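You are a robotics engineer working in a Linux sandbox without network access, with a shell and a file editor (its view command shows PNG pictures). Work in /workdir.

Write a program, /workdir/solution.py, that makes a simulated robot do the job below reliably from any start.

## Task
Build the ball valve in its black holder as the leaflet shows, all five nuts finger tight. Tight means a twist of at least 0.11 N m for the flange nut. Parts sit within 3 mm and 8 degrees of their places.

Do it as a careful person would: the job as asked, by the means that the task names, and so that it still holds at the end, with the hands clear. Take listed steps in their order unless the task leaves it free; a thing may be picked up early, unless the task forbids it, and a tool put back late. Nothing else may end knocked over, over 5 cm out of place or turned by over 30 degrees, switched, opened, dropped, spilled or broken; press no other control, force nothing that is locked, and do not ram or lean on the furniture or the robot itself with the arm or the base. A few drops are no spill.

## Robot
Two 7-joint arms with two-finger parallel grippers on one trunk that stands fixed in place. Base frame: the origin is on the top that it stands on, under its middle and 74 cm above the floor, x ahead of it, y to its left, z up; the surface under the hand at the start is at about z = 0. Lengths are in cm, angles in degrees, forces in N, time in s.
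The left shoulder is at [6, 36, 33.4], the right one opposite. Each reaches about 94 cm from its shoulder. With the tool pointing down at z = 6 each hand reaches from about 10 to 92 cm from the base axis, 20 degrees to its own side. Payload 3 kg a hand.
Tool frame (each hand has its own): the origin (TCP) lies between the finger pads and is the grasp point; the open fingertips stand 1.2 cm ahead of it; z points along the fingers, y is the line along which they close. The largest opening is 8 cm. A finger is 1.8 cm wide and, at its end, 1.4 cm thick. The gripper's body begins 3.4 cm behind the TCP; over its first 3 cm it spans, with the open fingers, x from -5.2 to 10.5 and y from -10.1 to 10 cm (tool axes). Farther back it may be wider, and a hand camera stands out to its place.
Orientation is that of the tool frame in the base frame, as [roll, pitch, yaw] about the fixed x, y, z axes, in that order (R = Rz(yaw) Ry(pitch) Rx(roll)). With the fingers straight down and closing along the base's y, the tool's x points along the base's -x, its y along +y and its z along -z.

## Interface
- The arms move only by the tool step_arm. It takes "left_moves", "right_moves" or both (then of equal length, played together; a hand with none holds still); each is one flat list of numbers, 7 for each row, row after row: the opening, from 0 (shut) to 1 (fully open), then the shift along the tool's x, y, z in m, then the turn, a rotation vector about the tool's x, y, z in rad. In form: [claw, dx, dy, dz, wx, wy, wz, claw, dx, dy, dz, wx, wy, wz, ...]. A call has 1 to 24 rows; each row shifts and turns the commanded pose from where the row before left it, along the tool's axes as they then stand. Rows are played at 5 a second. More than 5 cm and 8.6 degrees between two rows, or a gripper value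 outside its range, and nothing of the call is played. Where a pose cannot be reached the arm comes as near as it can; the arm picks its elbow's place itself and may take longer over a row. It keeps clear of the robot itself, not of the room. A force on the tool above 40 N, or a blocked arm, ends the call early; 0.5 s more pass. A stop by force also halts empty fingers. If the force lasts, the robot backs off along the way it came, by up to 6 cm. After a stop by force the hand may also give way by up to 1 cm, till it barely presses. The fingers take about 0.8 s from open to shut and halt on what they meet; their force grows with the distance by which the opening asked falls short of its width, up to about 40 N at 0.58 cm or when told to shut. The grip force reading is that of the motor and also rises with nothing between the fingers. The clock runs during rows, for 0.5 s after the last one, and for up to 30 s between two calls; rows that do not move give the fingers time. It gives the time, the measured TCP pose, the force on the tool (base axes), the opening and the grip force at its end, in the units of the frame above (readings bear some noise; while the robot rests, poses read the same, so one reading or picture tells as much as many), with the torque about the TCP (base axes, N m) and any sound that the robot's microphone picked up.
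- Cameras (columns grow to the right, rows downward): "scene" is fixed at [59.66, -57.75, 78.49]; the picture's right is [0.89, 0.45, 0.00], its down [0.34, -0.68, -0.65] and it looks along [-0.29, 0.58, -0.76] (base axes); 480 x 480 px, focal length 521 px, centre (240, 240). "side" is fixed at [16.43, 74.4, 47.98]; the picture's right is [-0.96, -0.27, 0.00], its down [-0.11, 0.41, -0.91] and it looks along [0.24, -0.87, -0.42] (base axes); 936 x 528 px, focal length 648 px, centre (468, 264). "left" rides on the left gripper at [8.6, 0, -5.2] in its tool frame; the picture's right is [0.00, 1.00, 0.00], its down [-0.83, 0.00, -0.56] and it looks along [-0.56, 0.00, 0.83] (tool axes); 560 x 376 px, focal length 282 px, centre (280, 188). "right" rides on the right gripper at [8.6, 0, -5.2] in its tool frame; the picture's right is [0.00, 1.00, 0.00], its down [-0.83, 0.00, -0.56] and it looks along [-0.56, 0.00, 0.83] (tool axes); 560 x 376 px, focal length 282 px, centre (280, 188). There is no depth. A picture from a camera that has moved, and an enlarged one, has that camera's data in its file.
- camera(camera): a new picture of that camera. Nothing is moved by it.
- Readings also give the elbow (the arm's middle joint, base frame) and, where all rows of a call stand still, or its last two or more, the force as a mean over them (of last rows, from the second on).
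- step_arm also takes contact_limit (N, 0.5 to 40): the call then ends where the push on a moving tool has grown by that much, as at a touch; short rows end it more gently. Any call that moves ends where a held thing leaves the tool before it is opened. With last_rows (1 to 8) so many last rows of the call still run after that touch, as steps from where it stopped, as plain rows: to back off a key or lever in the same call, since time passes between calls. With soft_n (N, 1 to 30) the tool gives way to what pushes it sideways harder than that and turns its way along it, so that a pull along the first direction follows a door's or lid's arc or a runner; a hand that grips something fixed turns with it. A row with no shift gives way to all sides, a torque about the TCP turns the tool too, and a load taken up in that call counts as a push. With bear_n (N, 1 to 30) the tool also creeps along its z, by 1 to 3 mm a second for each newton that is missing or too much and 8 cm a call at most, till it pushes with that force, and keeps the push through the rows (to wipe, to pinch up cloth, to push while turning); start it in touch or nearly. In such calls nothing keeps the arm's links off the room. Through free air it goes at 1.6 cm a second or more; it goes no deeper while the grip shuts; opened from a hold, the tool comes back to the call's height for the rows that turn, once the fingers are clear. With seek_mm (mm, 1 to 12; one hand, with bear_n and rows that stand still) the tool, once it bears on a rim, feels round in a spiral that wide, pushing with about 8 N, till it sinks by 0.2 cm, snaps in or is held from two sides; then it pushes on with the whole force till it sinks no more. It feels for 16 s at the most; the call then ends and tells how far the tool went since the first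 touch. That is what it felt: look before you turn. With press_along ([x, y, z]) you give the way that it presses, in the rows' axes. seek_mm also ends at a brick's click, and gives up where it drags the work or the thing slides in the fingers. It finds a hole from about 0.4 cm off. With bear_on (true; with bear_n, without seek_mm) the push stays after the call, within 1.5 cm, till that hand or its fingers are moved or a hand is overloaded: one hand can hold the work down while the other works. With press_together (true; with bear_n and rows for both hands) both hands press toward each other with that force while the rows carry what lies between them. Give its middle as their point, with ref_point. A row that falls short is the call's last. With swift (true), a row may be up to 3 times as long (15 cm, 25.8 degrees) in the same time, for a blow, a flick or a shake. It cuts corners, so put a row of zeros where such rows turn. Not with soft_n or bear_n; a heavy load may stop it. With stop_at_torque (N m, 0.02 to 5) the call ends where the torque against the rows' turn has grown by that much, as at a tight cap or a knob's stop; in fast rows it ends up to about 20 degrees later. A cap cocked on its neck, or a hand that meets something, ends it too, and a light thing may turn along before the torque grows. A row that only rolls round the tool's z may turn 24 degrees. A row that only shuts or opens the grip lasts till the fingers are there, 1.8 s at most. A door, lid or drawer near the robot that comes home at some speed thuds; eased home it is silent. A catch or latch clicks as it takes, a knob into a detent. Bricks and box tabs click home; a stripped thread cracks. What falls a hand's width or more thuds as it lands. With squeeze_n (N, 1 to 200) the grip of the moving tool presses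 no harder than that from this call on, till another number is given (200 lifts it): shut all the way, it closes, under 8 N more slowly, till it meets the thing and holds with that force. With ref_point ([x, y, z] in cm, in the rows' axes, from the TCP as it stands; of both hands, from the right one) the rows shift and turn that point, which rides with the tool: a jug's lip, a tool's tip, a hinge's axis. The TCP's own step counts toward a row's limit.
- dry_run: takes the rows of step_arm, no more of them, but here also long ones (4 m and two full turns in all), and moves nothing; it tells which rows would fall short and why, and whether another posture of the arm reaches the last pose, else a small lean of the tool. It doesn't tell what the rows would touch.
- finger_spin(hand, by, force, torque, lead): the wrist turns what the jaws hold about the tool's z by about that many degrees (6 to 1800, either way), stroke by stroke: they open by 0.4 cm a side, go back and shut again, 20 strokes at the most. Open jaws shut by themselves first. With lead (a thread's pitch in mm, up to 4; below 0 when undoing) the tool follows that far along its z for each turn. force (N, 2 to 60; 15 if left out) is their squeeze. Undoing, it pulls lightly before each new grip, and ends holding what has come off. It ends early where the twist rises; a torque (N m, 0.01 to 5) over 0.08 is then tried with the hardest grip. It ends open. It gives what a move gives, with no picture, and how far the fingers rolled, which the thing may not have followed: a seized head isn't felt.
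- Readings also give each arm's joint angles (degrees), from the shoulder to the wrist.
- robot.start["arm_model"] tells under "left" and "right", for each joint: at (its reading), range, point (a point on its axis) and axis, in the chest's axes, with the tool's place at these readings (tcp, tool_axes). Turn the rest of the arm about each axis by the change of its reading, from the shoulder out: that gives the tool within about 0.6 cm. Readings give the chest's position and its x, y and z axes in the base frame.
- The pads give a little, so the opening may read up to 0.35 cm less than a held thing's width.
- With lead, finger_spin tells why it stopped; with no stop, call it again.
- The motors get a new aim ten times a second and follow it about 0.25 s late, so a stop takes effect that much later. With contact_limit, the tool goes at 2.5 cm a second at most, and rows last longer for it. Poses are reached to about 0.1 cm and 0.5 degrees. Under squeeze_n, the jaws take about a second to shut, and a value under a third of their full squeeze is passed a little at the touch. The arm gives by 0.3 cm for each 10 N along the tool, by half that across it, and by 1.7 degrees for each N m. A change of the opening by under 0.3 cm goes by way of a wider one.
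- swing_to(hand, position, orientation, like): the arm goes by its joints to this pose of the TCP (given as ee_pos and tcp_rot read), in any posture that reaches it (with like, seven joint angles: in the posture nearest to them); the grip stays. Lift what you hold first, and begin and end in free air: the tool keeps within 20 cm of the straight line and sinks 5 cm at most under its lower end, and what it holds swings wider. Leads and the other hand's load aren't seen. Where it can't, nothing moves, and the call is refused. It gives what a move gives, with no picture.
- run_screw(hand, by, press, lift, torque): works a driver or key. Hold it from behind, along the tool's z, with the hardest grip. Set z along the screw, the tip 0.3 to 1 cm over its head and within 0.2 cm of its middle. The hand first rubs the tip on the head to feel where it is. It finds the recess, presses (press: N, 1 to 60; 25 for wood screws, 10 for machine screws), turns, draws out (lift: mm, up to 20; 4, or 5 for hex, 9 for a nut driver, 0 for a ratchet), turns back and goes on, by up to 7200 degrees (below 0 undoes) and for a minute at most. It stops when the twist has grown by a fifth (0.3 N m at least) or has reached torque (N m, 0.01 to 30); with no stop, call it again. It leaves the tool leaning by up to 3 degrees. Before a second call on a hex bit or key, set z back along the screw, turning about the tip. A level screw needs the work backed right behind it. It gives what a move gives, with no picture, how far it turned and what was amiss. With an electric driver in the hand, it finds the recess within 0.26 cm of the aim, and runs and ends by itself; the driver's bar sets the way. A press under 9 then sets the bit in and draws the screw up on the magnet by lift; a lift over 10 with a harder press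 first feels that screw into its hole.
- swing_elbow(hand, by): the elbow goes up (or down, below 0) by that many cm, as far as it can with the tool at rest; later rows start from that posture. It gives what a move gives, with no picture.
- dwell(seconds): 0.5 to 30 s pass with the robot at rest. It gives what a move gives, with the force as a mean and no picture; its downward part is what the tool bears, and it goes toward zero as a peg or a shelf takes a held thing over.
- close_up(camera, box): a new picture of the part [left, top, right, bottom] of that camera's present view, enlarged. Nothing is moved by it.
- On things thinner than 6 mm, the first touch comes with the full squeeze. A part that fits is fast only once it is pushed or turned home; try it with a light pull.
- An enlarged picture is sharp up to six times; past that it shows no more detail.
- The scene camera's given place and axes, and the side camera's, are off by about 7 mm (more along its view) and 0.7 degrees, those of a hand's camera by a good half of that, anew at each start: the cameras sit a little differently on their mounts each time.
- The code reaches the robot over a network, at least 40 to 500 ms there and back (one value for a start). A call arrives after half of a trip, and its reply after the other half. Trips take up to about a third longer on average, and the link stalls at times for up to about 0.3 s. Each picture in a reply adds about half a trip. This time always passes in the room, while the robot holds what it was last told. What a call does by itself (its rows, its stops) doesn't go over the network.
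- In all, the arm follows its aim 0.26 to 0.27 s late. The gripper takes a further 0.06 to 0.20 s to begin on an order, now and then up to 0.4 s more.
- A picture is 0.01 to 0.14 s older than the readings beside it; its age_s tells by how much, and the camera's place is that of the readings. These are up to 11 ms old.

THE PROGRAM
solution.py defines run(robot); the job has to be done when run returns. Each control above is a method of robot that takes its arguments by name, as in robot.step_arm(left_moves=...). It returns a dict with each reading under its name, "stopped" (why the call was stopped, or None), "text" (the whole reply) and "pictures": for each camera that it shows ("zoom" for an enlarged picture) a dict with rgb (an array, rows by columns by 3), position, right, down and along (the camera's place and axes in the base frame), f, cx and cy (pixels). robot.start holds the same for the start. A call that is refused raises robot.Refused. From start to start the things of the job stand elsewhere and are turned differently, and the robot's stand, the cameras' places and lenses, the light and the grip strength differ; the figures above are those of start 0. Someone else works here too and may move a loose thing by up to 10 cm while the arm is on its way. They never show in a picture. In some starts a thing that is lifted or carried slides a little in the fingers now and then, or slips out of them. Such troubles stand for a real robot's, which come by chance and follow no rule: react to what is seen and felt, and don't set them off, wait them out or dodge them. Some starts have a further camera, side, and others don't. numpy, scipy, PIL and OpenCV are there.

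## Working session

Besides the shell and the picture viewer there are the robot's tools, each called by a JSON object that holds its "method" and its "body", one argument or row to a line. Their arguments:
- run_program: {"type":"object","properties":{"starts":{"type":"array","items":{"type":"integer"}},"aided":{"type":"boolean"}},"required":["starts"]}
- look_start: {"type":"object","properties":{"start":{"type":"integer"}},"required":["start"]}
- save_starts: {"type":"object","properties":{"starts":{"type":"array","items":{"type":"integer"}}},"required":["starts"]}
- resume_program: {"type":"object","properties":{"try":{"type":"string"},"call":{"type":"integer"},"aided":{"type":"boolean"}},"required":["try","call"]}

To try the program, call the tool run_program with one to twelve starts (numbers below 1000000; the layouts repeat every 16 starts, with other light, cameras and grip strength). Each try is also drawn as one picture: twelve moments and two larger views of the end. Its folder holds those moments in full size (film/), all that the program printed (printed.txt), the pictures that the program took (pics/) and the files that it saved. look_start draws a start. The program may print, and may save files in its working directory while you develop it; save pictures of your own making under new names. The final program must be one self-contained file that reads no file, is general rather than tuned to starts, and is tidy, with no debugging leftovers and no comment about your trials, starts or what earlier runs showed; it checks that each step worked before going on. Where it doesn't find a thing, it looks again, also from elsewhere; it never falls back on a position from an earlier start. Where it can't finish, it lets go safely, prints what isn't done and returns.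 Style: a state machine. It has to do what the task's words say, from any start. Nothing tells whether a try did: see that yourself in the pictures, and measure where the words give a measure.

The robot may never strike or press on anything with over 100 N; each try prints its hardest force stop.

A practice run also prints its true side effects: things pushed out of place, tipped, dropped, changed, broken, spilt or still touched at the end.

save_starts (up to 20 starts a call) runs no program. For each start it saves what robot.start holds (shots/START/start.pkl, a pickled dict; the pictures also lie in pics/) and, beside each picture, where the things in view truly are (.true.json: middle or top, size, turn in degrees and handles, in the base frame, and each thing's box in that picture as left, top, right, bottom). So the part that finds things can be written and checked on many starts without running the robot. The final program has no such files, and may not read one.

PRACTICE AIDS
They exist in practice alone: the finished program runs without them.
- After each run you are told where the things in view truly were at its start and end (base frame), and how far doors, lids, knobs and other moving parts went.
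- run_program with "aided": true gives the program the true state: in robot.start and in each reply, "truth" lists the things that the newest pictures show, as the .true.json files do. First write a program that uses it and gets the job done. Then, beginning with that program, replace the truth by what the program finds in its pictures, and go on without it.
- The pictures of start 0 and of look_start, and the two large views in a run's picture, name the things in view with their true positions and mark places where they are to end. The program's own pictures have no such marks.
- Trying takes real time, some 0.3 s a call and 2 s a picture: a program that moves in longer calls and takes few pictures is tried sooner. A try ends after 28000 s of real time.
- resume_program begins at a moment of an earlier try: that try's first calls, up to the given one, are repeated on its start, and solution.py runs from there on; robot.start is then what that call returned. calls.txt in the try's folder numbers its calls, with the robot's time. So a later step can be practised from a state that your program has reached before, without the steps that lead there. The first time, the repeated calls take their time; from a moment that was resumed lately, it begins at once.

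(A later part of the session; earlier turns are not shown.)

```bash
cd /workdir; cat src/h_arm.py src/k_nuts.py
```

```text
# ---------------------------------------------------------------- the arms

CRUISE = 33.0  # the height from which a hand may swing freely over the leaflet
WIDE_OPEN = 8.0
DOWN = turn(Y, 180)
FOLDED, ERECT = (-45, 0, 100, 0, 125, 0), (0, 0, 55, 0, 125, 0)  # joints two to seven


def pointing(yaw, pitch=0.0):
    """Fingers down, the camera looking toward yaw; a positive pitch steepens its view."""
    return turn(Z, yaw) @ turn(Y, pitch) @ DOWN


def at_height(pose, z):
    return shift(z=z - pose[2, 3]) @ pose


class Arm:
    """One arm with its gripper and camera.  Both arms share the readings."""

    def __init__(self, robot, name, readings):
        self.robot, self.name, self.readings = robot, name, readings
        chest = frame(readings["chest position"], np.transpose(readings["chest axes"]))
        self.chain = Chain(readings["arm_model"][name], chest)
        self.base = self.chain.points[0] * [1, 1, 0]
        self.mount = np.eye(4)
        self.camera_offset = np.zeros(3)
        self.aim = self.pose
        self.claw = WIDE_OPEN
        self.parked = None
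        self.room = None
        self.steadying = False

    @property
    def pose(self):
        rotation = Rotation.from_euler("xyz", self.readings[f"{self.name}_tcp_rot"], degrees=True)
        return frame(self.readings[f"{self.name}_ee_pos"], rotation.as_matrix())

    @property
    def joints(self):
        return np.radians(self.readings[f"{self.name}_joint angles"])

    @property
    def opening(self):
        return self.readings[f"{self.name}_opening"]

    def bearing(self, point):
        return np.degrees(np.arctan2(*(point - self.base)[1::-1]))

    def postures(self, poses):
        """A roomy elbow-up posture for each pose, and its degrees to the nearest joint limit (-1: out of reach)."""
        elbows = np.repeat([0.0, 40.0, -40.0], len(poses))
        goals = np.tile(poses, (3, 1, 1))
        joints, reached = self.chain.solve(goals, self.chain.seeds(goals, elbows), 30, 0.1)
        margins = np.where(reached, self.chain.margin(joints), -1).reshape(3, -1)
        best = np.argmax(np.minimum(margins, 8) - [[0], [0.5], [0.5]], axis=0)
        each = np.arange(len(poses))
        return joints.reshape(3, -1, 7)[best, each], margins[best, each]

    def rolls(self, degrees, sink):
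        """Quick rows that roll the tool about its own axis and shift it along that."""
        count = int(np.ceil(abs(degrees) / 23.5))
        return [[self.claw / WIDE_OPEN, 0, 0, sink / 100 / count, 0, 0, np.radians(degrees) / count]] * count

    def rows(self, poses, step, turn_step=8.0):
        rows, last = [], self.aim
        for pose in poses:
            count = int(np.ceil(max(distance(last, pose) / step, angle_of(inverse(last) @ pose) / turn_step, 1e-3)))
            path = [between(last, pose, k / count) for k in range(count + 1)]
            for a, b in zip(path, path[1:]):
                change = inverse(a) @ b
                rows.append([self.claw / WIDE_OPEN, *(change[:3, 3] / 100), *rotvec(change)])
            last = pose
        return rows

    def play(self, rows, **options):
        """Play rows and return why they were stopped, if they were."""
        stopped = None
        for first in range(0, len(rows), 24):
            batch = np.array(rows[first:first + 24], float)
            reply = self.robot.step_arm(**{f"{self.name}_moves": batch.ravel().tolist()}, **options)
            self.readings.update(reply)
            self.parked, stopped = None, reply["stopped"]
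            for row in batch:
                self.aim = self.aim @ frame(100 * row[1:4], Rotation.from_rotvec(row[4:]).as_matrix())
            astray = distance(self.aim, self.pose) > 0.8 or angle_of(inverse(self.aim) @ self.pose) > 5
            if stopped or astray or "out of reach" in reply["text"]:
                self.aim = self.pose
                return stopped or "out of reach"
        return stopped

    def move(self, *poses, step=4.0, turn_step=8.0, **options):
        return self.play(self.rows(poses, step, turn_step), **options)

    def home_in(self, *poses, **options):
        """A move whose first stretch makes up for how far the tool now stands from its aim."""
        lag = self.aim @ inverse(self.pose)
        return self.move(*[lag @ pose for pose in poses], **options)

    def sink_to(self, pose):
        """Come down to the pose in the plane of the pads, ever more gently, unless something is in the way."""
        up = unit(Z - pose[2, 1] * pose[:3, 1])
        return self.move(frame(1.6 * up) @ pose, step=1.5) \
            or self.move(frame(0.45 * up) @ pose, step=0.25, contact_limit=4) \
            or self.home_in(pose, step=0.15, contact_limit=4)

    def feel_in(self):
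        """Bear down lightly and feel round till what is held sinks in."""
        self.play(self.pause(2), bear_n=6, seek_mm=3, press_along=(-self.aim[2, :3]).tolist())
        self.aim = self.pose

    def can_move(self, *poses):
        rows = np.array(self.rows(poses, 1e3, 1e3))
        return "fall short" not in self.robot.dry_run(**{f"{self.name}_moves": rows.ravel().tolist()})["text"]

    def pause(self, count=1):
        """Rows that stand still, so that the fingers can move."""
        return [[self.claw / WIDE_OPEN, 0, 0, 0, 0, 0, 0]] * count

    def set_opening(self, opening):
        self.claw = min(opening, WIDE_OPEN)
        return self.play(self.pause(2))

    def rise(self, height=CRUISE):
        if self.aim[2, 3] < height - 1 and self.move(at_height(self.aim, height)):
            self.move(at_height(self.aim, height))

    def swing(self, pose, joints):
        """Go by the joints, by way of more open air if the room is in the way, and say whether it got there."""
        ends = np.array([self.pose, pose])
        ends[:, :3, 3] += 15 * unit(self.base * [1, 0.5, 0] + [32, 0, 42] - ends[:, :3, 3])
        detours = self.chain.solve(ends, np.array([self.joints, joints]))[0]
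        for route in ([], detours[1:], detours[:1], detours):
            stops = [self.joints, *route, joints]
            way = np.vstack([np.linspace(a, b, 16)[2:] for a, b in zip(stops, stops[1:])])
            if self.room.hand_gaps(self.chain.forward(way)[0], WIDE_OPEN)[:, 2].min() >= 0:
                return all(self.leap(self.chain.forward(via[None])[0][0], via) for via in route) and self.leap(pose, joints)
        return False

    def leap(self, pose, joints):
        angles = Rotation.from_matrix(pose[:3, :3]).as_euler("xyz", degrees=True)
        try:
            reply = self.robot.swing_to(hand=self.name, position=pose[:3, 3].tolist(), orientation=angles.tolist(),
                                        like=np.degrees(joints).tolist())
        except self.robot.Refused:
            return False
        self.readings.update(reply)
        arrived = not reply["stopped"] and distance(pose, self.pose) < 0.6
        self.aim, self.parked = pose if arrived else self.pose, None
        return arrived

    def stand(self, posture, heading):
        joints = np.radians([np.clip(heading, -155, 155) * self.chain.axes[0, 2], *posture])
        return self.swing(self.chain.forward(joints[None])[0][0], joints)

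    def travel(self, pose, joints):
        """Rise and swing to a high pose, if need be by way of the folded posture."""
        self.rise()
        if self.swing(pose, joints):
            return True
        if not all(self.stand(FOLDED, self.bearing(at[:3, 3])) for at in (self.aim, pose)):
            return False
        return self.swing(pose, joints)

    def get_above(self, tool, joints):
        """Travel to a high pose from which the tool can sink straight to this pose, and say whether it can."""
        for height in (CRUISE, CRUISE - 6, CRUISE - 12):
            high = at_height(tool, max(height, tool[2, 3] + 6))
            (posture,), (reached,) = self.chain.solve(high[None], joints[None])
            if reached and self.chain.margin(posture) > 2:
                return self.travel(high, posture) and self.can_move(tool)
        return False

    def park(self, away_from):
        """Fold up; if the other arm is to work close by, turn away from there as well."""
        side = np.sign(self.base[1])
        near = np.linalg.norm((away_from - self.base)[:2]) < 38
        wanted = side * (np.clip(side * self.bearing(2 * self.base - away_from) % 360, 90, 150) if near else 15)
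        if self.steadying or self.parked is not None and (not near or abs(wanted - self.parked) < 15):
            return
        if self.parked is None:
            self.rise()
            self.stand(FOLDED, self.bearing(self.aim[:3, 3]))
        if self.stand(FOLDED, wanted):
            if near:
                self.stand(ERECT, wanted)
            self.parked = wanted

    def picture(self, point=None, size=None):
        """A view from the hand's camera, enlarged round the point so that it is size cm high."""
        if point is None:
            reply = self.robot.camera(camera=self.name)
        else:
            lens = self.readings["lenses"][self.name]
            local = apply(inverse(self.pose @ CAMERA @ self.mount), point)
            whole = np.array(lens["rgb"].shape[1::-1])
            box = whole * np.clip(size * lens["f"] / local[2] / whole[1], 1 / 6, 1)
            corner = np.clip(local[:2] / local[2] * lens["f"] + whole / 2 - box / 2, 0, whole - box)
            reply = self.robot.close_up(camera=self.name, box=np.r_[corner, corner + box].round().astype(int).tolist())
        picture, = reply["pictures"].values()
        view = View({**picture, "position": picture["position"] - self.camera_offset}, self.mount)
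        view.blockers.append((Shape(finger_blocks(self.opening), 5.0), self.pose))
        return view


# ---------------------------------------------------------------- turning nuts

THREAD_PITCH = 0.125
SNUG = 0.1  # the twist, in N m, that ends the quick strokes
TIGHT = 0.17  # the twist that a nut is left with
TIGHT_ENOUGH = 0.12  # what has to do where the fingers keep slipping on the hexagon
PLAY = 7.0  # degrees that the hand rolls on a nut that does not turn till it bears the twist


class Spanner:
    """A hand that stands round a nut and turns it.  Rolls count clockwise as seen from above."""

    def __init__(self, bench, reach, nut):
        self.bench, self.arm, self.reach, self.nut = bench, reach.arm, reach, nut
        self.needed = TIGHT
        self.given = 0.0  # degrees that the nut has turned under the hardest grip

    @property
    def height(self):
        """Of the nut above its place."""
        return max(self.nut[2, 3] - self.reach.part[2, 3], 0.0)

    def tool(self, roll):
        axis = self.reach.part[:3, 3]
        return shift(z=self.height) @ frame(axis) @ turn(Z, -roll) @ frame(-axis) @ self.reach.tool

    def fasten(self):
        """Run the nut down, tighten it till it has borne the twist twice running, and draw back."""
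        self.arm.sink_to(self.tool(-STROKE / 2))
        tries, borne = 3 * (self.height < 0.3), 0  # slow strokes to come, and those that met the twist
        for _ in range(45):
            self.measure()
            if not tries:
                tries = 3 if self.spin(STROKE, 1.1, stop_at_torque=SNUG) else int(self.height < 0.3)
            elif not self.tighten():
                tries, borne = tries - 1, 0
            elif self.height > 0.45:  # jammed on the way down
                self.spin(-STROKE, 0)
                tries = 0
            elif (borne := borne + 1) == 2:
                self.measure()
                self.arm.move(shift(z=HOVER) @ self.arm.aim)
                return
        raise Trouble("it does not get tight")

    def spin(self, stroke, claw, **options):
        """One turn in quick strokes; says whether they were stopped."""
        arm, rows = self.arm, []
        if angle_of(inverse(arm.pose) @ self.tool(-stroke / 2)) > 3 or distance(arm.pose, self.tool(0)) > 0.04:
            arm.home_in(self.tool(-stroke / 2))
        for opening, degrees, sink in ((claw, stroke, THREAD_PITCH * stroke / 360), (self.reach.opening, -stroke, 0)) * 6:
            arm.claw = opening
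            rows += arm.pause() + arm.rolls(degrees, sink)
        stopped = arm.play(rows, **options)
        if stopped:
            arm.set_opening(self.reach.opening)
        return bool(stopped)

    def tighten(self):
        """One slow stroke with the hardest grip, set square on the flats.  Says whether the nut bore the twist."""
        arm = self.arm
        square = yaw_of(self.tool(0) @ inverse(self.reach.grip.tool)) - yaw_of(self.nut)
        arm.home_in(self.tool(wrap(square + 4, 60) - 6))
        start, arm.claw = arm.pose, 0
        stopped = arm.play(arm.pause(2) + arm.rolls(2.5, 0) * 8, stop_at_torque=self.needed) or ""
        rolled, opening = angle_of(inverse(start) @ arm.pose), arm.opening
        arm.set_opening(self.reach.opening)
        if "torque" not in stopped and opening > self.reach.grip.width + 0.04:  # the corners have forced the fingers apart
            self.needed = max(self.needed - 0.015, TIGHT_ENOUGH)
        else:
            self.given += max(rolled - PLAY, 0)
        return "torque" in stopped and opening > 1

    def measure(self):
        """Follow the nut's height and the turn of its hexagon; the stem may hide it at some rolls."""
        poses = [shift(z=self.height) @ self.reach.part @ turn(Z, yaw) for yaw in range(0, 60, 10)]
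        for roll in (None, -STROKE / 2, STROKE / 2, 0):
            if roll is not None:
                self.arm.home_in(self.tool(roll))
            view = self.bench.close_view(self.arm, self.nut[:3, 3], 4.2).without(NUT.shape)
            offsets = grid(0 if roll is None else 0.16, 0.08, np.arange(-0.25, 0.16, 0.04))
            found = search(NUT.shape, poses, [view], offsets, 0.05)[:2]
            nut, worth = best_fit(NUT, [pose for _, pose in found], [view], (0.03, 0.03, 0.1, 0.5, 0.5, 8))
            if worth > 0.8:
                self.nut = nut
                return
        raise Trouble("it is no longer to be seen")
```

```bash
cd /workdir; cat src/i_bench.py
```

```text
# ---------------------------------------------------------------- what is known of the bench


class Trouble(Exception):
    """Something did not go as it should."""


@dataclass
class Goals:
    """Poses to which a part may be brought, what each costs, and from how high above them it may be let go."""
    poses: np.ndarray
    costs: np.ndarray
    drop: float


class Bench:
    """Where things stand, and the looking that finds it out."""

    WALL = Shape([block((-150, 150), (47, 60), (0, 200))], 50.0)

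    def __init__(self, robot, wanted):
        readings = {**robot.start, "lenses": robot.start["pictures"]}
        self.arms = [Arm(robot, name, readings) for name in ("left", "right")]
        self.active = None
        self.holder = self.leaflet = self.room = self.ground = None
        self.calibrated = False
        self.wanted = wanted  # the kind of each part that is still loose
        self.built = {}  # the poses of the parts that are in place, by their shapes
        self.spots = []
        self.blanks = []  # spots that turned out to be nothing
        self.chart()

    def bulky(self):
        bodies = [(TRUNK, np.eye(4))] + [(ARM_FOOT, frame(arm.base)) for arm in self.arms]
        bodies += [(Shape(HAND_BLOCKS + finger_blocks(arm.opening), 5.0), arm.pose) for arm in self.arms if arm.steadying]
        return bodies + ([] if self.leaflet is None else [(LEAFLET_STAND, self.leaflet)])

    def fixed(self):
        return [] if self.holder is None else [(shape, self.holder) for shape in (HOLDER, TRAYS, RACKS, PEGS)]

    def scenery(self):
        return self.bulky() + self.fixed() + ([] if self.holder is None else [(self.WALL, self.holder)])

    def assembly(self):
        return [(shape, pose) for shape, poses in self.built.items() for pose in poses]

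    def chart(self):
        self.room = Terrain(self.scenery() + self.assembly())
        self.ground = Terrain([] if self.holder is None else [(TRAYS, self.holder), (SHOULDERS, self.holder)])
        for arm in self.arms:
            arm.room = self.room

    def terrain(self, without=None):
        """Everything on the table but one spot or one built part's shape."""
        berths = [(TRUNK_BERTH, np.eye(4))] + [(ARM_BERTH, frame(arm.base)) for arm in self.arms]
        return Terrain(self.scenery() + berths + [body for body in self.assembly() if body[0] is not without]
                       + [spot.body for spot in self.spots if spot is not without])

    def blocked(self, view):
        """The view, knowing what may stand in its way."""
        view.blockers += [(RACKS, self.holder), (HOLDER, self.holder)] + self.assembly()
        return view

    def close_view(self, arm, point, size):
        return self.blocked(arm.picture(point, size))

    def other(self, arm):
        return self.arms[1 - self.arms.index(arm)]

    def use(self, arm, *points):
        """Get the other arm out of the way of work at these points."""
        other = self.other(arm)
        other.park(min(points, key=lambda point: np.linalg.norm(point - other.base)))
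        self.active = arm

    def awkwardness(self, arm, point):
        return 0.02 * abs(np.linalg.norm(point - arm.base) - 47) + 0.28 * (arm is not self.active)

    def arms_for(self, point):
        """Both arms, the better placed one first."""
        return sorted(self.arms, key=lambda arm: self.awkwardness(arm, point))

    def look(self, arm, point, size, unlike=(), pitches=(0, 16, 32), height=CRUISE):
        """A view of the point from a high place, from another side than the earlier views, or None."""
        poses = np.array([aimed(pointing(arm.bearing(point) + yaw, pitch), point, height)
                          for yaw in range(-180, 180, 30) for pitch in pitches])
        eyes = (poses @ CAMERA)[:, :3, 3]
        joints, margins = arm.postures(poses)
        usable = (margins > 3) & (self.room.hand_gaps(poses, WIDE_OPEN)[:, 2] > 2)
        costs = np.abs(joints - arm.joints).max(1) + 3 * np.array([not self.room.in_sight(point, eye) for eye in eyes])
        costs += 0.03 * (pitches[-1] - np.tile(pitches, 12)) * (size > 20)
        for view in unlike:
            costs += 0.12 * np.maximum(42 - np.array([angle_between(eye - point, view.eye - point) for eye in eyes]), 0)
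        for k in [k for k in np.argsort(costs) if usable[k]][:4]:
            self.use(arm, point)
            if arm.travel(poses[k], joints[k]):
                return self.masked(arm.picture(point, size) if size < 70 else arm.picture())
        return None

    def masked(self, view):
        for shape, pose in self.bulky():
            view.mask(shape.solids, pose)
        return view

    def find_fixtures(self):
        """Find the holder, the trays and the leaflet, and calibrate both hand cameras on the holder."""
        for point in np.array([[34, 0, 0], [34, 25, 0], [34, -25, 0], [50, 0, 0], [25, 0, 0]], float):
            arm = self.arms_for(point)[0]
            view = self.look(arm, point, 70, pitches=(32,), height=43)
            self.holder = find_holder(view) if view else None
            if self.holder is not None:
                break
        else:
            raise Trouble("the holder is not to be seen")
        self.chart()
        views = []
        for x in (0, -15, 15, 0):
            views += filter(None, [self.look(arm, apply(self.holder, [x, 17, 3]), 70, views, (16, 32), 43)])
            self.leaflet = find_leaflet(views, self.holder) if views else None
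            if self.leaflet is not None:
                break
        else:
            raise Trouble("the leaflet is not to be seen")
        self.chart()
        self.calibrate()

    def calibrate(self):
        middle = apply(self.holder, [0, 0, 4])
        views, offsets = {}, []
        for arm in sorted(self.arms, key=lambda arm: arm is not self.active):
            self.use(arm, middle)
            views[arm] = []
            for yaw, pitch, height, aside in ((0, 30, CRUISE, 17), (0, 30, CRUISE, -17), (-80, 5, CRUISE, 0),
                                              (80, 5, CRUISE, 0), (70, 15, 15, 0), (0, 5, 15, 0), (-70, 15, 15, 0)):
                choices = np.array([aimed(pointing(arm.bearing(middle) + yaw + extra, pitch), middle, height) @ shift(y=aside)
                                    for extra in (0, -20, 20, -40, 40)])
                high = np.array([at_height(pose, CRUISE) for pose in choices])
                joints, margins = arm.postures(np.concatenate([high, choices]))
                usable = (margins.reshape(2, -1).min(0) > 3) & (self.room.hand_gaps(choices, WIDE_OPEN)[:, 2] > 2)
                for k in np.flatnonzero(usable)[:2]:
                    if arm.travel(high[k], joints[k]) and (height == CRUISE or not arm.move(choices[k])):
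                        views[arm].append(arm.picture(middle, 17))
                        offsets.append(views[arm][-1].reported[:3, 3] - (arm.pose @ CAMERA)[:3, 3])
                        break
        offset = np.median(offsets, axis=0)
        for view in itertools.chain(*views.values()):
            view.reported = shift(*-offset) @ view.reported
        mounts, self.holder = calibrate(views, self.holder)
        for arm in self.arms:
            arm.mount, arm.camera_offset = mounts[arm], arm.camera_offset + offset
            if len(views[arm]) < 4 or support(HOLDER_MARKS, self.holder, views[arm], 0.06) < 0.5:
                raise Trouble(f"the {arm.name} camera could not be calibrated")
        self.calibrated = True
        self.chart()

    def sweep(self, points):
        """Views from above that between them show these points of the table."""
        points = points[Terrain(self.bulky() + [(HOLDER, self.holder)]).height(points, 2) < 1]
        views, tries = [], np.zeros(len(points))
        while len(points):
            nearer = np.argmin([np.linalg.norm(points - arm.base, axis=1) for arm in self.arms], axis=0)
            own = (nearer == self.arms.index(self.active)) ^ (tries == 1)
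            arm = self.active = self.active if own.any() else self.other(self.active)
            pool = points[own] if own.any() else points
            near = np.linalg.norm(pool[:, None] - pool, axis=2) < 15
            group = pool[near[np.argmax(near.sum(1))]]
            middle = group[np.argmin(np.linalg.norm(group - group.mean(0), axis=1))]
            view = self.look(arm, middle, 29, height=CRUISE + 4)
            tries[np.linalg.norm(points - middle, axis=1) < 8] += 1
            left = tries < 3
            if view:
                view.mask(HOLDER.solids, self.holder)
                views.append(view)
                left &= ~view.shows(points, 20)
            points, tries = points[left], tries[left]
        return views

    def survey(self, area, kinds=KINDS):
        """Note what lies on the part of the table that these points cover."""
        area = area[apply(inverse(self.holder), area)[:, 1] < 39]
        views = self.sweep(area)
        for view in views:
            view.mask(LEAFLET_STAND.solids, self.leaflet, 8)
            for shape, pose in [(RACKS, self.holder)] + self.assembly():
                view.mask(shape.solids, pose, 2)
        self.spots = [spot for spot in self.spots if np.linalg.norm(area - spot.point, axis=1).min() > 4]
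        for kind, (x, y) in zip((SEAT, SEAT, BALL), (*SEAT_RACKS, BALL_CUP)):  # these places are worth a close look
            pose = self.holder @ shift(x, y, 0.8 - kind.lowest(UPRIGHT))
            if kind in self.wanted and np.linalg.norm(area - pose[:3, 3], axis=1).min() <= 4:
                self.spots.append(Spot(pose[:3, 3], {kind: (pose, 0.8)}))
                for view in views if kind is SEAT else ():
                    view.mask(kind.shape.solids, pose, 2)
        wanted = [kind for kind in kinds if kind in self.wanted]
        self.spots += find_spots(views, area, self.spots + self.blanks, wanted, self.ground)
        pegs = apply(self.holder, PEGS.rims[0])
        for spot in self.spots:
            if not spot.views and np.linalg.norm((pegs - spot.point)[:, :2], axis=1).min() < 1:
                spot.guesses = {kind: (pose, worth - 0.15) for kind, (pose, worth) in spot.guesses.items()}

    def survey_round(self, point):
        self.survey(point * [1, 1, 0] + grid(16, 2.5))

    def table(self, margin=0.0):
        """Points that cover the part of the table where things lie."""
        spans = (np.arange(low - margin, high + margin, 2.5) for low, high in ((-45, 54), (-30, 29)))
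        return apply(self.holder, list(itertools.product(*spans, [0])))

    def examine(self, spot, kind):
        """Look closely at a spot to learn what lies there, and just how."""
        point, size = spot.guesses[kind][0][:3, 3], 2 * kind.reach + 5
        kinds = [each for each in spot.guesses if each is kind or each in self.wanted and spot.merit(each) > 0.6]
        views = []
        for arm in self.arms_for(point):
            while len(views) < 3 and (view := self.look(arm, point, size, views)):
                views.append(self.blocked(view))
                if len(views) > 1:
                    spot.guesses = {each: locate(each, views, point, 1.5, self.ground, each is kind) for each in kinds}
                    if not 0.6 < spot.merit(kind) < 0.95:
                        break
            if len(views) > 1:
                break
        spot.views = views
        if len(views) < 2 or not self.plausible(spot):
            self.spots.remove(spot)
            self.blanks.append(Spot(point, {kind: (frame(point), 0.0)}))
            return False
        found = spot.kind
        spot.guesses = {found: (settled(found, spot.pose, views, self.ground), spot.merit(found))}
        spot.point = spot.pose[:3, 3]
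        self.spots = [other for other in self.spots if other.views or not spot.covers(other.pose[:3, 3], 0.5)]
        return found is kind

    def plausible(self, spot):
        """Whether the close views bear out a part at the spot, which is not merely one of the trays' pegs."""
        kind = spot.kind
        if kind is None or spot.merit(kind) < (0.8 if kind.reach < 4 else 0.74):
            return False
        return kind.reach > 3 or PEGS.depth(apply(inverse(self.holder) @ spot.pose, kind.shape.rims[0])).max() < 0.2

    def find(self, kind, passed=()):
        """A part of this kind, freshly examined.  Where one has gone from its spot, it is sought round there."""
        def urgency(spot):
            return spot.promise(kind) + 0.03 * max(15 - np.linalg.norm(spot.point - under_lever), 0) * (kind is NUT)

        self.blanks, under_lever = [], apply(self.holder, 8 * X)  # a nut there is out of reach once the lever is on
        for margin in (None, 0, 10):
            if margin is not None:
                self.survey(self.table(margin))
            for _ in range(8):
                spots = [spot for spot in self.spots if spot.promise(kind) > 0.3 and spot not in passed]
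                if not spots:
                    break
                spot = max(spots, key=urgency)
                sure = spot.kind is kind and spot.merit(kind) > 0.85
                if self.examine(spot, kind):
                    if self.wanted.count(kind) == 1:
                        self.forget(kind, spot)
                    return spot
                if sure and spot not in self.spots:
                    self.survey_round(spot.point)
        raise Trouble(f"no {kind.name} is to be seen")

    def resting_places(self, kind, arm, terrain):
        """Goals on three open stretches of the table.  Upright is best; a part on its side should point at the arm."""
        points = self.table()
        under = terrain.height(points[:, None] + grid(min(kind.reach, 7.5) + 2.5, 0.7), 2)
        crowding = (terrain.height(points[:, None] + grid(22, 3)) > 5).mean(1)
        costs = 8 * crowding + [self.awkwardness(arm, point) for point in points]
        costs += 0.1 * np.maximum(np.linalg.norm(points - arm.base, axis=1) - 60, 0)
        costs += 100 * ((np.ptp(under, axis=1) > 0.1) | (under.max(1) > 1))
        rests = [rest for rest in kind.stable if tilt_of(rest) < 105]
        if kind in (NUT, PACKING_RING, BUSH):  # these drop upright from a slant
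            rests += spun([turn(Y, tilt) @ turn(Z, 30) for tilt in (18, 30)], 20)
        if kind is LEVER:
            rests += spun([turn(X, 22), turn(X, -22)], 20)
        poses, worths = [], []
        for _ in range(3):
            k = np.argmin(costs)
            for rest in rests:
                poses.append(shift(*points[k, :2], under[k].max() - kind.lowest(rest)) @ rest)
                astray = angle_between(rest[:3, 2], arm.base - points[k]) / 90
                worths.append(tilt_of(rest) / 50 + (3 + astray) * (tilt_of(rest) > 60))
            costs += 50 * (np.linalg.norm(points - points[k], axis=1) < 15)
        poses = (np.array(poses)[:, None] @ np.array(kind.twins)).reshape(-1, 4, 4)
        return Goals(poses, np.repeat(worths, len(kind.twins)), 0.3 if kind in (BALL, SEAT) else 0.7)

    def forget(self, kind, but):
        """No other spot can be of this kind."""
        for spot in self.spots:
            if spot is not but:
                spot.guesses.pop(kind, None)
        self.spots = [spot for spot in self.spots if spot.guesses]


def aimed(attitude, point, height):
    """The tool pose of this attitude and height whose camera looks at the point."""
    camera = attitude @ CAMERA
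    away = (height + camera[2, 3] - point[2]) / camera[2, 2]
    return frame(point + away * camera[:3, 2] - camera[:3, 3]) @ attitude
```

```bash
cd /workdir; cat dev/inc.sh; cat dev/lg.sh; cat dev/off.py | head -60; cat dev/hooks.py; cat dev/e4.py
```

```text
#!/bin/sh
# inc.sh RUN [before]: incidents with context
W=${W:-175} sh /workdir/dev/lg.sh $1 | grep -v "head pan\|RECOVER" | grep -B${2:-4} "${P:-PRINT\|force on the tool\|MOVED\|thud}" | grep -v "PRINT left\|PRINT The valve"
#!/bin/sh
# condensed log: lg.sh RUN [from] [to]
grep -v "step_arm \['touch'\]" /workdir/runs/$1/log.txt | sed -n "${2:-1},${3:-\$}p" | sed 's/stopped in row \([0-9]*\) ([a-z]* hand):/row\1/; s/array(//g; s/  */ /g; s/\[ /[/g; s/ \]/]/g' | cut -c1-${W:-210}
# offline access to checkpoints: exec this, then job,state=ck(run,name)
exec(open('/workdir/dev/vis.py').read())
import io,os,traceback
DEV=dict(calls=0,n=0)
def log(*a): print(*a)
_s=open('/workdir/dev/e4.py').read(); exec(_s[:_s.index('def truths(')])
class _R:
    class Refused(Exception): pass
def ck(run,name):
    f=sorted(glob.glob(f'/workdir/runs/{run}/ck{name}*.pkl'))[0]
    return load_ck(f,_R())
def lw(run,i,job=None):
    v=lv(run,i); v.masked[:]=0; v.blockers.append((Shape(finger_blocks(v.raw['opening']),5.0),v.raw['tool']))
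    return job.bench.blocked(v) if job else v
# ---- development hooks
import pickle, time, traceback
np.set_printoptions(precision=2,suppress=True,linewidth=200)
LOG=open('log.txt','w')
DEV=dict(calls=0,time=0.,truth={},n=0,t0=time.time())
import builtins
def log(*a): builtins.print('[%d %.0fs]'%(DEV['calls'],DEV['time']),*a,file=LOG,flush=True)
class Spy:
    def __init__(s,robot): s._r=robot; s.start=robot.start; s.Refused=robot.Refused
    def __getattr__(s,name):
        f=getattr(s._r,name)
        def call(**kw):
            DEV['calls']+=1
            try: r=f(**kw)
            except s.Refused as e:
                DEV['calls']-=1; log('REFUSED',name,kw.get('hand'),np.round(kw.get('position',0),1),str(e)[:200]); raise
            DEV['time']=r.get('time',DEV['time']); DEV['last']=r
            for t in r.get('truth') or []: DEV['truth'][(t['name'],tuple(t['centre']))]=t
            if r.get('truth'): DEV['now']=r['truth']
            if name not in('camera','close_up'):
                ex=[l for l in r['text'].split('\n') if l and not l.startswith(('time','left_','right_','chest','stops so')) and 'allow a turn' not in l and 'every row is in reach' not in l]
                if ex: log('   !',name,['touch' if 'changed by as much' in e or 'torque grew' in e else e[:260] for e in ex])
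            return r
        return call
_picture=Arm.picture
def picture(self,point=None,size=None):
    v=_picture(self,point,size); DEV['n']+=1; v.id=DEV['n']; v.hand=self.name
    pickle.dump(dict(rgb=v.rgb,f=v.f,centre=v.centre,reported=v.reported,pose=v.pose,tool=self.pose,opening=self.opening,hand=self.name,truth=DEV['last'].get('truth'),point=point,size=size,call=DEV['calls'],tag=DEV.get('tag')),open('v%03d.pkl'%v.id,'wb'))
    return v
Arm.picture=picture
# ---- job hooks
import io, os
NAMES={'valve seat':'seat','valve ball':'ball','bonnet gasket':'gasket','valve bonnet':'bonnet','flange nut':'nut','valve lever':'lever'}
def idmap(robot):
    D={'robot':robot}
    for i,K in enumerate(KINDS):
        D['k%d'%i]=K; D['s%d'%i]=K.shape
    for i,S in enumerate(STEPS): D['step%d'%i]=S
    for n in 'HOLDER HOLDER_MARKS RACKS SHOULDERS PEGS TRAYS LEAFLET_STAND'.split(): D[n]=globals()[n]
    return D
def save_ck(job,state,robot):
    R={id(v):k for k,v in idmap(robot).items()}
    class P(pickle.Pickler):
        def persistent_id(s,o):
            if id(o) in R: return R[id(o)]
            if isinstance(o,Terrain): return 'none'
            if isinstance(o,type) and o.__name__ in globals() and globals()[o.__name__] is o: return 'cls:'+o.__name__
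        def reducer_override(s,o):
            if type(o).__name__ in globals() and globals()[type(o).__name__] is type(o) and hasattr(o,'__dict__'):
                d=dict(o.__dict__)
                if isinstance(o,View): d['_gradients']={}; d['_responses']={}
                return object.__new__,(type(o),),d
            return NotImplemented
    rd=job.bench.arms[0].readings; rd.pop('pictures',None)
    with open('ck%04d_%s.pkl'%(DEV['calls'],state),'wb') as f: P(f).dump((job,state,DEV['calls'],DEV['n']))
def load_ck(path,robot):
    D=idmap(robot)
    class U(pickle.Unpickler):
        def persistent_load(s,k): return None if k=='none' else globals()[k[4:]] if k.startswith('cls:') else D[k]
    job,state,DEV['calls'],DEV['n']=U(open(path,'rb')).load()
    job.bench.chart()
    return job,state
def hf(job,T):
    L=inverse(job.bench.holder)@T; return '%s yaw %.1f tilt %.1f'%(L[:3,3].round(2),yaw_of(L),tilt_of(L))
def truths(job,names=None,near=None,r=8):
    out=[]
    for t in DEV.get('now') or []:
        n=NAMES.get(t['name'],t['name']); c=np.array(t['centre'])
        if (names is None or n in names) and np.linalg.norm((c-near)[:2])<r and 'housing' not in n and 'leaflet' not in n:
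            out.append('%s %s y%d t%d'%(n[:6],apply(inverse(job.bench.holder),c).round(1),wrap(t['yaw']-yaw_of(job.bench.holder)),t['tilt']))
    return '; '.join(out)
def wrap_method(cls,name,after):
    f=getattr(cls,name)
    def g(self,*a,**k):
        pre=dict(self.__dict__); r=f(self,*a,**k); after(self,r,pre,*a,**k); return r
    g.__name__=name; setattr(cls,name,g)
JOB=[None]
def _held(j,r,pre):
    d=inverse(pre['held'])@j.held; fo=j.kind.focus
    log('  held v%d'%DEV['n'],'same' if not r else 'MOVED %s rot %s'%((apply(j.held,fo)-apply(pre['held'],fo)).round(2),np.degrees(rotvec(j.held@inverse(pre['held']))).round(1)),apply(j.held,fo).round(2),'open %.2f |'%j.arm.opening,*[apply(inverse(j.arm.pose),t['centre']).round(1) for t in DEV.get('now') or [] if NAMES.get(t['name'],t['name'])==j.kind.name and np.linalg.norm(t['centre']-j.arm.pose[:3,3])<7])
wrap_method(Job,'measure_held',_held)
wrap_method(Job,'measure_stem',lambda j,r,pre,V: BALL.shape in j.bench.built and log('  stem',[v.id for v in V],'top',apply(inverse(j.bench.holder)@j.ball,[0,0,9.15]).round(2),'yaw %.1f'%j.stem_yaw(),'|',truths(j,['ball'],j.ball[:3,3])))
wrap_method(Job,'seek_placed',lambda j,r,pre,V: log('  placed',[v.id for v in V],hf(j,r[0]),'h %.2f merit %.2f'%(j.height(r[0]),r[1]),'|',truths(j,[j.kind.name],r[0][:3,3],5 if j.kind is LEVER else 1.8)))
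wrap_method(Spanner,'measure',lambda p,r,pre: log('  nut v%d'%DEV['n'],hf(JOB[0],p.nut),'h %.2f'%p.height,'|',truths(JOB[0],['nut'],p.nut[:3,3],1.5),truths(JOB[0],['ball','lever'],p.nut[:3,3],6) if p.nut[2,3]>11 else ''))
wrap_method(Spanner,'spin',lambda p,r,pre,*a,**k: log('  spin',a,r))
_tighten=Spanner.tighten
def tighten(p):
    DEV['tq']=[]; r=_tighten(p); log('  tighten',r,'need %.3f given %.0f'%(p.needed,p.given),*DEV.pop('tq')); return r
Spanner.tighten=tighten
_play=Arm.play
def play(a,rows,**o):
    y=yaw_of(a.pose); r=_play(a,rows,**o)
    if 'tq' in DEV and 'stop_at_torque' in o: DEV['tq'].append('rolled %.1f open %.2f G %.0f F %s'%(wrap(y-yaw_of(a.pose)),a.opening,a.readings[a.name+'_grasp_force'],a.readings[a.name+'_contact_force']))
    return r
Arm.play=play
wrap_method(Job,'measure_lever',lambda j,r,pre: log('  lever v%d yaw %.1f'%(DEV['n'],r),hf(j,j.bench.built[LEVER.shape][0]),'|',truths(j,['ball','lever'],j.ball[:3,3],6)))
wrap_method(Job,'approach',lambda j,r,pre,O,*p: log('  approach',len(O),None if r is None else '#%d %s cost %.1f lean %.0f yaw %.0f lift %.2f w %.2f'%([o is r for o in O].index(True),r.arm.name,r.cost,angle_between(r.tool[:3,2],-Z),yaw_of(r.tool@DOWN),r.lift,r.grip.width)))
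wrap_method(Job,'close_on',lambda j,r,pre,reach,part: log('  gripped %.2f'%j.arm.opening,'refit',(part[:3,3]-reach.part[:3,3]).round(2),'err',(inverse(shift(z=reach.lift)@part@inverse(reach.part)@reach.tool)@j.arm.pose)[:3,3].round(2),'F',j.arm.readings[j.arm.name+'_contact_force']))
_so=Arm.set_opening
def set_opening(a,o):
    r=_so(a,o)
    if o==0: log('  shut -> %.2f G %.0f'%(a.opening,a.readings[a.name+'_grasp_force']),a.readings[a.name+'_contact_force'])
    return r
Arm.set_opening=set_opening
def _isin(j,r,pre):
    P=j.arm.pose@j.held; h=j.height(P)
    log('  in' if r else '  NOT IN','h %.2f'%h,'off',(apply(P,j.kind.focus)-apply(j.goal(h),j.kind.focus))[:2].round(2),'F',j.arm.readings[j.arm.name+'_contact_force'],'T',j.arm.readings[j.arm.name+'_wrist_torque'])
wrap_method(Job,'is_in',_isin)
wrap_method(Bench,'examine',lambda b,r,pre,spot,kind: log('  examine',kind.name,r,[v.id for v in spot.views],hf(JOB[0],spot.pose),{k.name[:6]:round(g[1],2) for k,g in spot.guesses.items()},'|',truths(JOB[0],None,spot.pose[:3,3],2.6 if kind is LEVER else 1.5)))
wrap_method(Bench,'survey',lambda b,r,pre,*a: log('  survey',len(a[0]),' '.join('%s%.2f(%.0f,%.0f)'%(s.kind.name[:4],s.merit(s.kind),*apply(inverse(b.holder),s.point)[:2]) for s in b.spots if s.kind)))
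import builtins,sys,resource
def print(*a,**k):
    e=sys.exc_info()[1]
    log('  PRINT',*a)
    if e is not None and not isinstance(e,Trouble): log(traceback.format_exc())
    builtins.print(*a,**k)
cv2.setNumThreads(1)
MAXSET=7; MAXREAL=6000
def STOP(job,state): return job.setbacks>=MAXSET or time.time()-DEV['t0']>MAXREAL
def run(robot):
    spy=Spy(robot); state='orient'
    try:
        if 'arm_model' in robot.start and not os.path.exists('/workdir/dev/resume_%s'%robot.start.get('time')): job=Job(spy)
        else:
            job,state=load_ck(open('/workdir/dev/resume.txt').read().strip(),spy)
            job.bench.arms[0].readings.update({k:v for k,v in robot.start.items() if k!='pictures'})
        JOB[0]=job; state=getattr(job,state)
        while state:
            log(state.__name__.upper(),job.kind.name if job.todo else '','cpu %.0f real %.0f rss %d'%(time.process_time(),time.time()-DEV['t0'],resource.getrusage(0).ru_maxrss/1024))
            if state.__name__ not in ('tick_off','recover'): save_ck(job,state.__name__,spy)
            if STOP and STOP(job,state): break
            state=job.advance(state)
        print('left:',len(job.todo),'sim %.0f cpu %.0f'%(DEV['time'],time.process_time()))
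    except Exception: log(traceback.format_exc()); builtins.print('CRASH see log')
```

```bash
cd /workdir; sh dev/inc.sh 025_start49 | cut -c1-220 | head -90
```

```text
[116 212s] PICK seat cpu 64 real 333 rss 285
[119 219s] approach 6 #0 right cost 1.4 lean 0 yaw 0 lift 0.00 w 0.62
[124 224s] shut -> 0.61 G 39 [-0.8, 0.0, -1.0]
[124 224s] gripped 0.61 refit [-0.02 0.03 -0.04] err [0.04 -0.06 0.06] F [-0.8, 0.0, -1.0]
[127 227s] held v42 MOVED [0. -0.02 0.3] rot [0. 0.1 0.] [-0.04 -0.02 2.33] open 0.60 | [-0.1 -0. 2.5]
[127 227s] CARRY seat cpu 65 real 343 rss 285
[131 232s] held v43 MOVED [0.01 -0.01 0.61] rot [0. 0.2 0.] [-0.04 -0.02 2.95] open 0.54 | [-0. 0. 2.9]
--
[258 435s] shut -> 2.78 G 39 [-1.0, -0.3, -0.5]
[258 435s] gripped 2.78 refit [0. 0.02 0.02] err [0.09 -0.08 -0.01] F [-1.0, -0.3, -0.5]
[261 437s] held v73 same [0.33 -0. 2.59] open 2.78 | [0.2 0.1 1.8]
[261 437s] CARRY bonnet cpu 86 real 523 rss 285
[265 443s] held v74 MOVED [0.03 -0.03 0.38] rot [-0. -1. -0.] [0.36 -0.03 2.97] open 2.79 | [0.2 0. 2.2]
--
[373 685s] shut -> 1.59 G 39 [0.1, -0.4, 0.4]
[373 685s] gripped 1.59 refit [-0.01 0.01 0.01] err [-0.09 -0.04 -0.] F [0.1, -0.4, 0.4]
[376 688s] held v102 same [0.23 0. 0.9] open 1.59 | [0.3 -0. 0.8]
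[376 688s] PUT_DOWN nut cpu 108 real 889 rss 288
[378 704s] ! step_arm ['heard: thud', 'row12 the held thing left the tool; the commanded pose is now the measured one']
[379 706s] ! step_arm ['heard: thud']
[386 713s] survey 145 nut0.97(40,-19) stee0.99(-18,9) nut0.81(32,-12) leve1.20(31,7) glan1.03(16,6) nut0.89(36,14) pack1.05(12,3) glan1.03(16,7)
[386 713s] PRINT nut: it slipped out
--
[393 744s] approach 0 None
[395 751s] ! dry_run ["left hand would fall short: row 1 (row 1: the arm would meet the robot's body; short by 2.9 cm and 0.0 degrees; another posture of the arm reaches the l
[395 751s] approach 1 None
[395 751s] approach 0 None
[395 751s] PRINT nut: it cannot be reached
--
[490 976s] approach 0 None
[492 982s] ! dry_run ["left hand would fall short: row 1 (row 1: the arm would meet the robot's body; short by 3.3 cm and 0.0 degrees; another posture of the arm reaches the l
[492 982s] approach 1 None
[492 982s] approach 0 None
[492 982s] PRINT nut: it cannot be reached
--
[656 1353s] approach 0 None
[658 1356s] ! dry_run ["left hand would fall short: row 1 (row 1: the arm would meet the robot's body; short by 6.6 cm and 0.0 degrees; no clear posture reaches the last pose 
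[658 1356s] approach 1 None
[658 1356s] approach 0 None
[658 1356s] PRINT nut: it cannot be reached
--
[1236 2400s] examine nut False [380, 381] [12.24 1.02 1.2] yaw 90.1 tilt 0.0 {'nut': 0.45} | 
[1242 2412s] examine nut False [382, 383, 384] [60.42 40.19 1.2] yaw 90.1 tilt 0.0 {'nut': 0.48} | 
[1248 2424s] examine nut False [385, 386, 387] [54.03 40.67 1.2] yaw 90.1 tilt 0.0 {'nut': 0.46} | 
[1256 2442s] examine nut False [388, 389, 390] [-16.32 7.56 1.2] yaw 90.1 tilt 0.0 {'nut': 0.6} | 
[1256 2442s] PRINT nut: no nut is to be seen
--
[1341 2590s] approach 0 None
[1341 2590s] approach 0 None
[1344 2598s] approach 6 #0 left cost 3.9 lean 25 yaw 164 lift 0.51 w 1.50
[1349 2608s] shut -> 1.08 G 39 [0.1, 0.8, 4.3]
[1350 2610s] PRINT nut: the grip missed
--
[1493 2888s] approach 0 None
[1493 2888s] approach 0 None
[1493 2888s] approach 0 None
[1493 2888s] approach 0 None
[1493 2888s] PRINT nut: it cannot be reached
--
[1549 2980s] approach 0 None
[1549 2980s] approach 0 None
[1549 2980s] approach 0 None
[1549 2980s] approach 0 None
[1549 2980s] PRINT nut: it cannot be reached
--
[1555 2989s] approach 0 None
[1555 2989s] approach 0 None
[1555 2989s] approach 0 None
[1555 2989s] approach 0 None
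[1555 2989s] PRINT nut: it cannot be reached
--
[1559 2995s] approach 0 None
[1559 2995s] approach 0 None
[1559 2995s] approach 0 None
[1559 2995s] approach 0 None
[1559 2995s] PRINT nut: it cannot be reached
--
[1563 2999s] approach 0 None
[1563 2999s] approach 0 None
[1563 2999s] approach 0 None
[1563 2999s] approach 0 None
[1563 2999s] PRINT nut: it cannot be reached
```

```bash
cd /workdir; W=230 sh dev/lg.sh 025_start49 | grep -v "head pan" | awk -F'[][ ]' '$2>=350 && $2<=396' | head -60; ls runs/025_start49 | grep -v "^v[0-9]" | grep -v "^ck" ; sed -n '370,382p' runs/025_start49/calls.txt | cut -c1-200
```

```text
[350 643s] tighten True need 0.170 given 12 rolled 2.6 open 1.23 G 38 F [1.3, -1.1, 0.0]
[351 643s] nut v94 [3.51 1.89 8.11] yaw 49.8 tilt 0.3 h 0.13 | nut [3.5 1.9 8.] y-158 t0 
[352 644s] TICK_OFF nut cpu 95 real 841 rss 285
[352 644s] FIND nut cpu 95 real 841 rss 285
[359 657s] examine nut False [95, 96, 97] [12.08 3.91 0.97] yaw -150.8 tilt 40.1 {'packin': 1.02} | packin [12.1 3.9 1.] y84 t40
[365 670s] examine nut True [98, 99, 100] [14.05 13. 0.75] yaw -166.4 tilt 101.0 {'nut': 1.18} | nut [14.1 13. 0.8] y-93 t101
[365 670s] PICK nut cpu 107 real 874 rss 285
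[365 670s] approach 0 None
[368 680s] approach 6 #0 right cost 8.6 lean 1 yaw 175 lift 0.00 w 1.66
[373 685s] shut -> 1.59 G 39 [0.1, -0.4, 0.4]
[373 685s] gripped 1.59 refit [-0.01 0.01 0.01] err [-0.09 -0.04 -0.] F [0.1, -0.4, 0.4]
[376 688s] held v102 same [0.23 0. 0.9] open 1.59 | [0.3 -0. 0.8]
[376 688s] PUT_DOWN nut cpu 108 real 889 rss 288
[378 704s] ! step_arm ['heard: thud', 'row12 the held thing left the tool; the commanded pose is now the measured one']
[379 706s] ! step_arm ['heard: thud']
[386 713s] survey 145 nut0.97(40,-19) stee0.99(-18,9) nut0.81(32,-12) leve1.20(31,7) glan1.03(16,6) nut0.89(36,14) pack1.05(12,3) glan1.03(16,7)
[386 713s] PRINT nut: it slipped out
[386 713s] RECOVER nut cpu 130 real 935 rss 338
[386 713s] FIND nut cpu 130 real 935 rss 338
[393 744s] examine nut True [106, 107] [40.09 -18.95 0.59] yaw 161.8 tilt 0.0 {'nut': 1.13} | nut [40. -18.9 0.6] y71 t0
[393 744s] PICK nut cpu 133 real 959 rss 338
[393 744s] approach 0 None
[393 744s] approach 0 None
[395 751s] ! dry_run ["left hand would fall short: row 1 (row 1: the arm would meet the robot's body; short by 2.9 cm and 0.0 degrees; another posture of the arm reaches the last pose)"]
[395 751s] approach 1 None
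[395 751s] approach 0 None
[395 751s] PRINT nut: it cannot be reached
[395 751s] RECOVER nut cpu 133 real 965 rss 338
[395 751s] FIND nut cpu 133 real 965 rss 338
calls.txt
film
film.png
log.txt
pics
printed.txt
solution.py
370 681.1 s step_arm
371 682.8 s step_arm
372 684.0 s step_arm
373 685.3 s step_arm
374 686.7 s step_arm
375 687.5 s step_arm
376 687.6 s close_up
377 701.1 s dry_run
378 703.9 s step_arm
379 705.7 s step_arm
380 707.5 s step_arm
381 709.0 s swing_to
382 709.1 s close_up
```

```bash
cd /workdir; W=230 sh dev/lg.sh 025_start63 | grep -v "head pan" | awk -F'[][ ]' '$2>=150' | head -70
```

```text
[151 307s] held v43 same [-0.45 0. 2.02] open 0.62 | [-0.4 0. 1.9]
[151 307s] CARRY seat cpu 69 real 410 rss 307
[155 313s] held v44 same [-0.45 0. 2.02] open 0.62 | [-0.4 0. 1.9]
[155 313s] INSERT seat cpu 70 real 419 rss 307
[158 318s] NOT IN h 3.62 off [-0.03 0.04] F [0.0, 0.7, 0.1] T [-0.02, 0.03, 0.05]
[160 320s] held v45 same [-0.45 0. 2.02] open 0.62 | [-0.4 0.1 1.9]
[163 326s] NOT IN h 3.67 off [-0.06 0.09] F [0.8, -0.3, -0.5] T [0.03, 0.01, -0.01]
[164 332s] ! step_arm ['the right tool went since the first touch: [0.08, -0.02, -2.06]', 'row2 it sank and bears again, or is held from two sides; the commanded pose is now the measured one']
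[164 332s] in h 1.61 off [0. 0.06] F [-0.2, 0.0, 0.4] T [-0.03, -0.01, -0.01]
[165 333s] ! step_arm ['row2 the force on the tool passed its limit at 40 N (the readings are from after the stop); the commanded pose is now the measured one']
[165 333s] CHECK seat cpu 70 real 447 rss 307
[169 336s] placed [46, 47] [1.91 0.14 4.54] yaw -0.0 tilt 1.2 h 0.54 merit 1.18 | seat [1.8 -0. 4.] y0 t0
[172 341s] placed [46, 47, 48] [1.91 0.03 3.93] yaw -0.0 tilt 1.1 h -0.07 merit 1.01 | seat [1.8 -0. 4.] y0 t0
[172 341s] TICK_OFF seat cpu 70 real 453 rss 307
[172 341s] FIND ball cpu 70 real 454 rss 309
[181 365s] REFUSED swing_to left [-13.6 -13.7 33.] it found no way there; nothing moved
[190 380s] examine ball True [49, 50] [-16.97 -25.04 2.39] yaw -167.1 tilt 0.0 {'ball': 1.07} | ball [-17. -25.1 5.8] y12 t0
[190 380s] PICK ball cpu 73 real 477 rss 309
[190 380s] REFUSED swing_to left [2.1 -14.9 33.] it found no way there; nothing moved
[195 395s] REFUSED swing_to left [2.1 -14.9 33.] it found no way there; nothing moved
[199 406s] REFUSED swing_to left [2.1 -14.9 33.] it found no way there; nothing moved
[200 408s] REFUSED swing_to left [2.1 -14.9 33.] it found no way there; nothing moved
[204 416s] approach 4 None
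[209 427s] approach 6 #0 left cost 2.6 lean 35 yaw 178 lift 0.00 w 1.19
[214 434s] shut -> 1.15 G 39 [-0.2, -0.4, 1.0]
[214 434s] gripped 1.15 refit [0.03 0.02 0.01] err [0.01 -0.1 0.01] F [-0.2, -0.4, 1.0]
[217 436s] held v52 same [3.09 -0. 5.11] open 1.15 | [1.1 -0. 2.3]
[217 436s] PUT_DOWN ball cpu 77 real 510 rss 309
[220 442s] ! dry_run ['left hand would fall short: row 1, 2, 3, 4, 5, 6, 7, 8, 9, 10, 11, 12, 13, 14, 15, 16, 17 (row 1: the arm would meet the other arm; short by 28.5 cm and 0.0 degrees; another posture of the arm reaches the la
[221 442s] ! dry_run ['left hand would fall short: row 1, 2, 3, 4, 5, 6, 7, 8, 9, 10, 11, 12, 13, 14, 15, 16, 17 (row 1: the arm would meet the other arm; short by 28.7 cm and 0.0 degrees; another posture of the arm reaches the la
[222 444s] ! step_arm ['left hand out of reach, approached as far as the arm can: row 2 (row 2: the arm would meet the other arm; short by 1.1 cm and 0.0 degrees)', 'heard: thud']
[223 445s] ! step_arm ['left hand out of reach, approached as far as the arm can: row 1 (row 1: the arm would meet the other arm; short by 3.7 cm and 0.0 degrees)', 'row2 the held thing left the tool; the commanded pose is now the
[233 465s] survey 145 gask1.10(-33,4) leve1.27(27,4) bonn1.19(-7,-14) pack1.12(7,-12) glan1.17(11,2) nut1.17(45,-10) nut1.04(18,-1) nut0.96(31,-5) thru0.72(-17,1) stee1.07(-20,6) nut1.31(18,-21) nut1.11(34,-20)
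[233 465s] PRINT ball: it slipped out
[233 465s] RECOVER ball cpu 81 real 534 rss 324
[233 465s] FIND ball cpu 81 real 534 rss 324
[237 472s] examine ball False [55, 56] [17.84 -20.99 0.61] yaw 90.7 tilt 0.0 {'nut': 1.06} | nut [17.8 -21. 0.6] y124 t0
[272 532s] survey 960 ball0.80(-31,-7) gask1.01(-29,5) leve1.26(27,4) bonn0.95(-7,-14) pack1.11(7,-12) glan1.05(11,2) nut1.10(18,-1) nut1.08(34,-20) ball0.84(-12,-24) nut1.00(31,-5) nut1.09(45,-10) thru0.97(-17,2) nut1.37(18,-21) 
[277 572s] REFUSED swing_to left [-9.5 -17.9 33.] it found no way there; nothing moved
[284 586s] examine ball True [71, 72, 73] [-11.73 -23.86 1.8] yaw 16.6 tilt 99.0 {'ball': 0.84} | 
[284 586s] PICK ball cpu 132 real 665 rss 324
[284 586s] approach 0 None
[284 586s] approach 0 None
[284 586s] approach 0 None
[284 586s] approach 0 None
[284 586s] PRINT ball: it cannot be reached
[284 586s] RECOVER ball cpu 132 real 665 rss 328
[284 586s] FIND ball cpu 132 real 665 rss 328
[284 586s] REFUSED swing_to left [4. -16.3 33.] it found no way there; nothing moved
[295 612s] examine ball True [74, 75, 76] [-11.77 -23.87 1.78] yaw -163.5 tilt 99.0 {'ball': 0.86} | 
[295 612s] PICK ball cpu 137 real 692 rss 328
[295 612s] approach 0 None
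[295 612s] approach 0 None
[295 612s] approach 0 None
[295 612s] approach 0 None
[295 612s] PRINT ball: it cannot be reached
[295 612s] RECOVER ball cpu 137 real 693 rss 328
[295 612s] FIND ball cpu 137 real 693 rss 328
[298 619s] REFUSED swing_to left [-9.5 -17.9 33.] it found no way there; nothing moved
[305 632s] examine ball True [77, 78, 79] [-11.75 -23.85 1.79] yaw -163.4 tilt 99.0 {'ball': 0.88} | 
[305 632s] PICK ball cpu 142 real 713 rss 328
[305 632s] approach 0 None
[305 632s] approach 0 None
[305 632s] approach 0 None
[305 632s] approach 0 None
[305 632s] PRINT ball: it cannot be reached
[305 632s] RECOVER ball cpu 143 real 714 rss 328
[305 632s] FIND ball cpu 143 real 714 rss 328
[305 632s] REFUSED swing_to left [4. -16.3 33.] it found no way there; nothing moved
[316 656s] examine ball True [80, 81, 82] [-11.77 -23.85 1.77] yaw -163.4 tilt 99.0 {'ball': 0.92} | 
```

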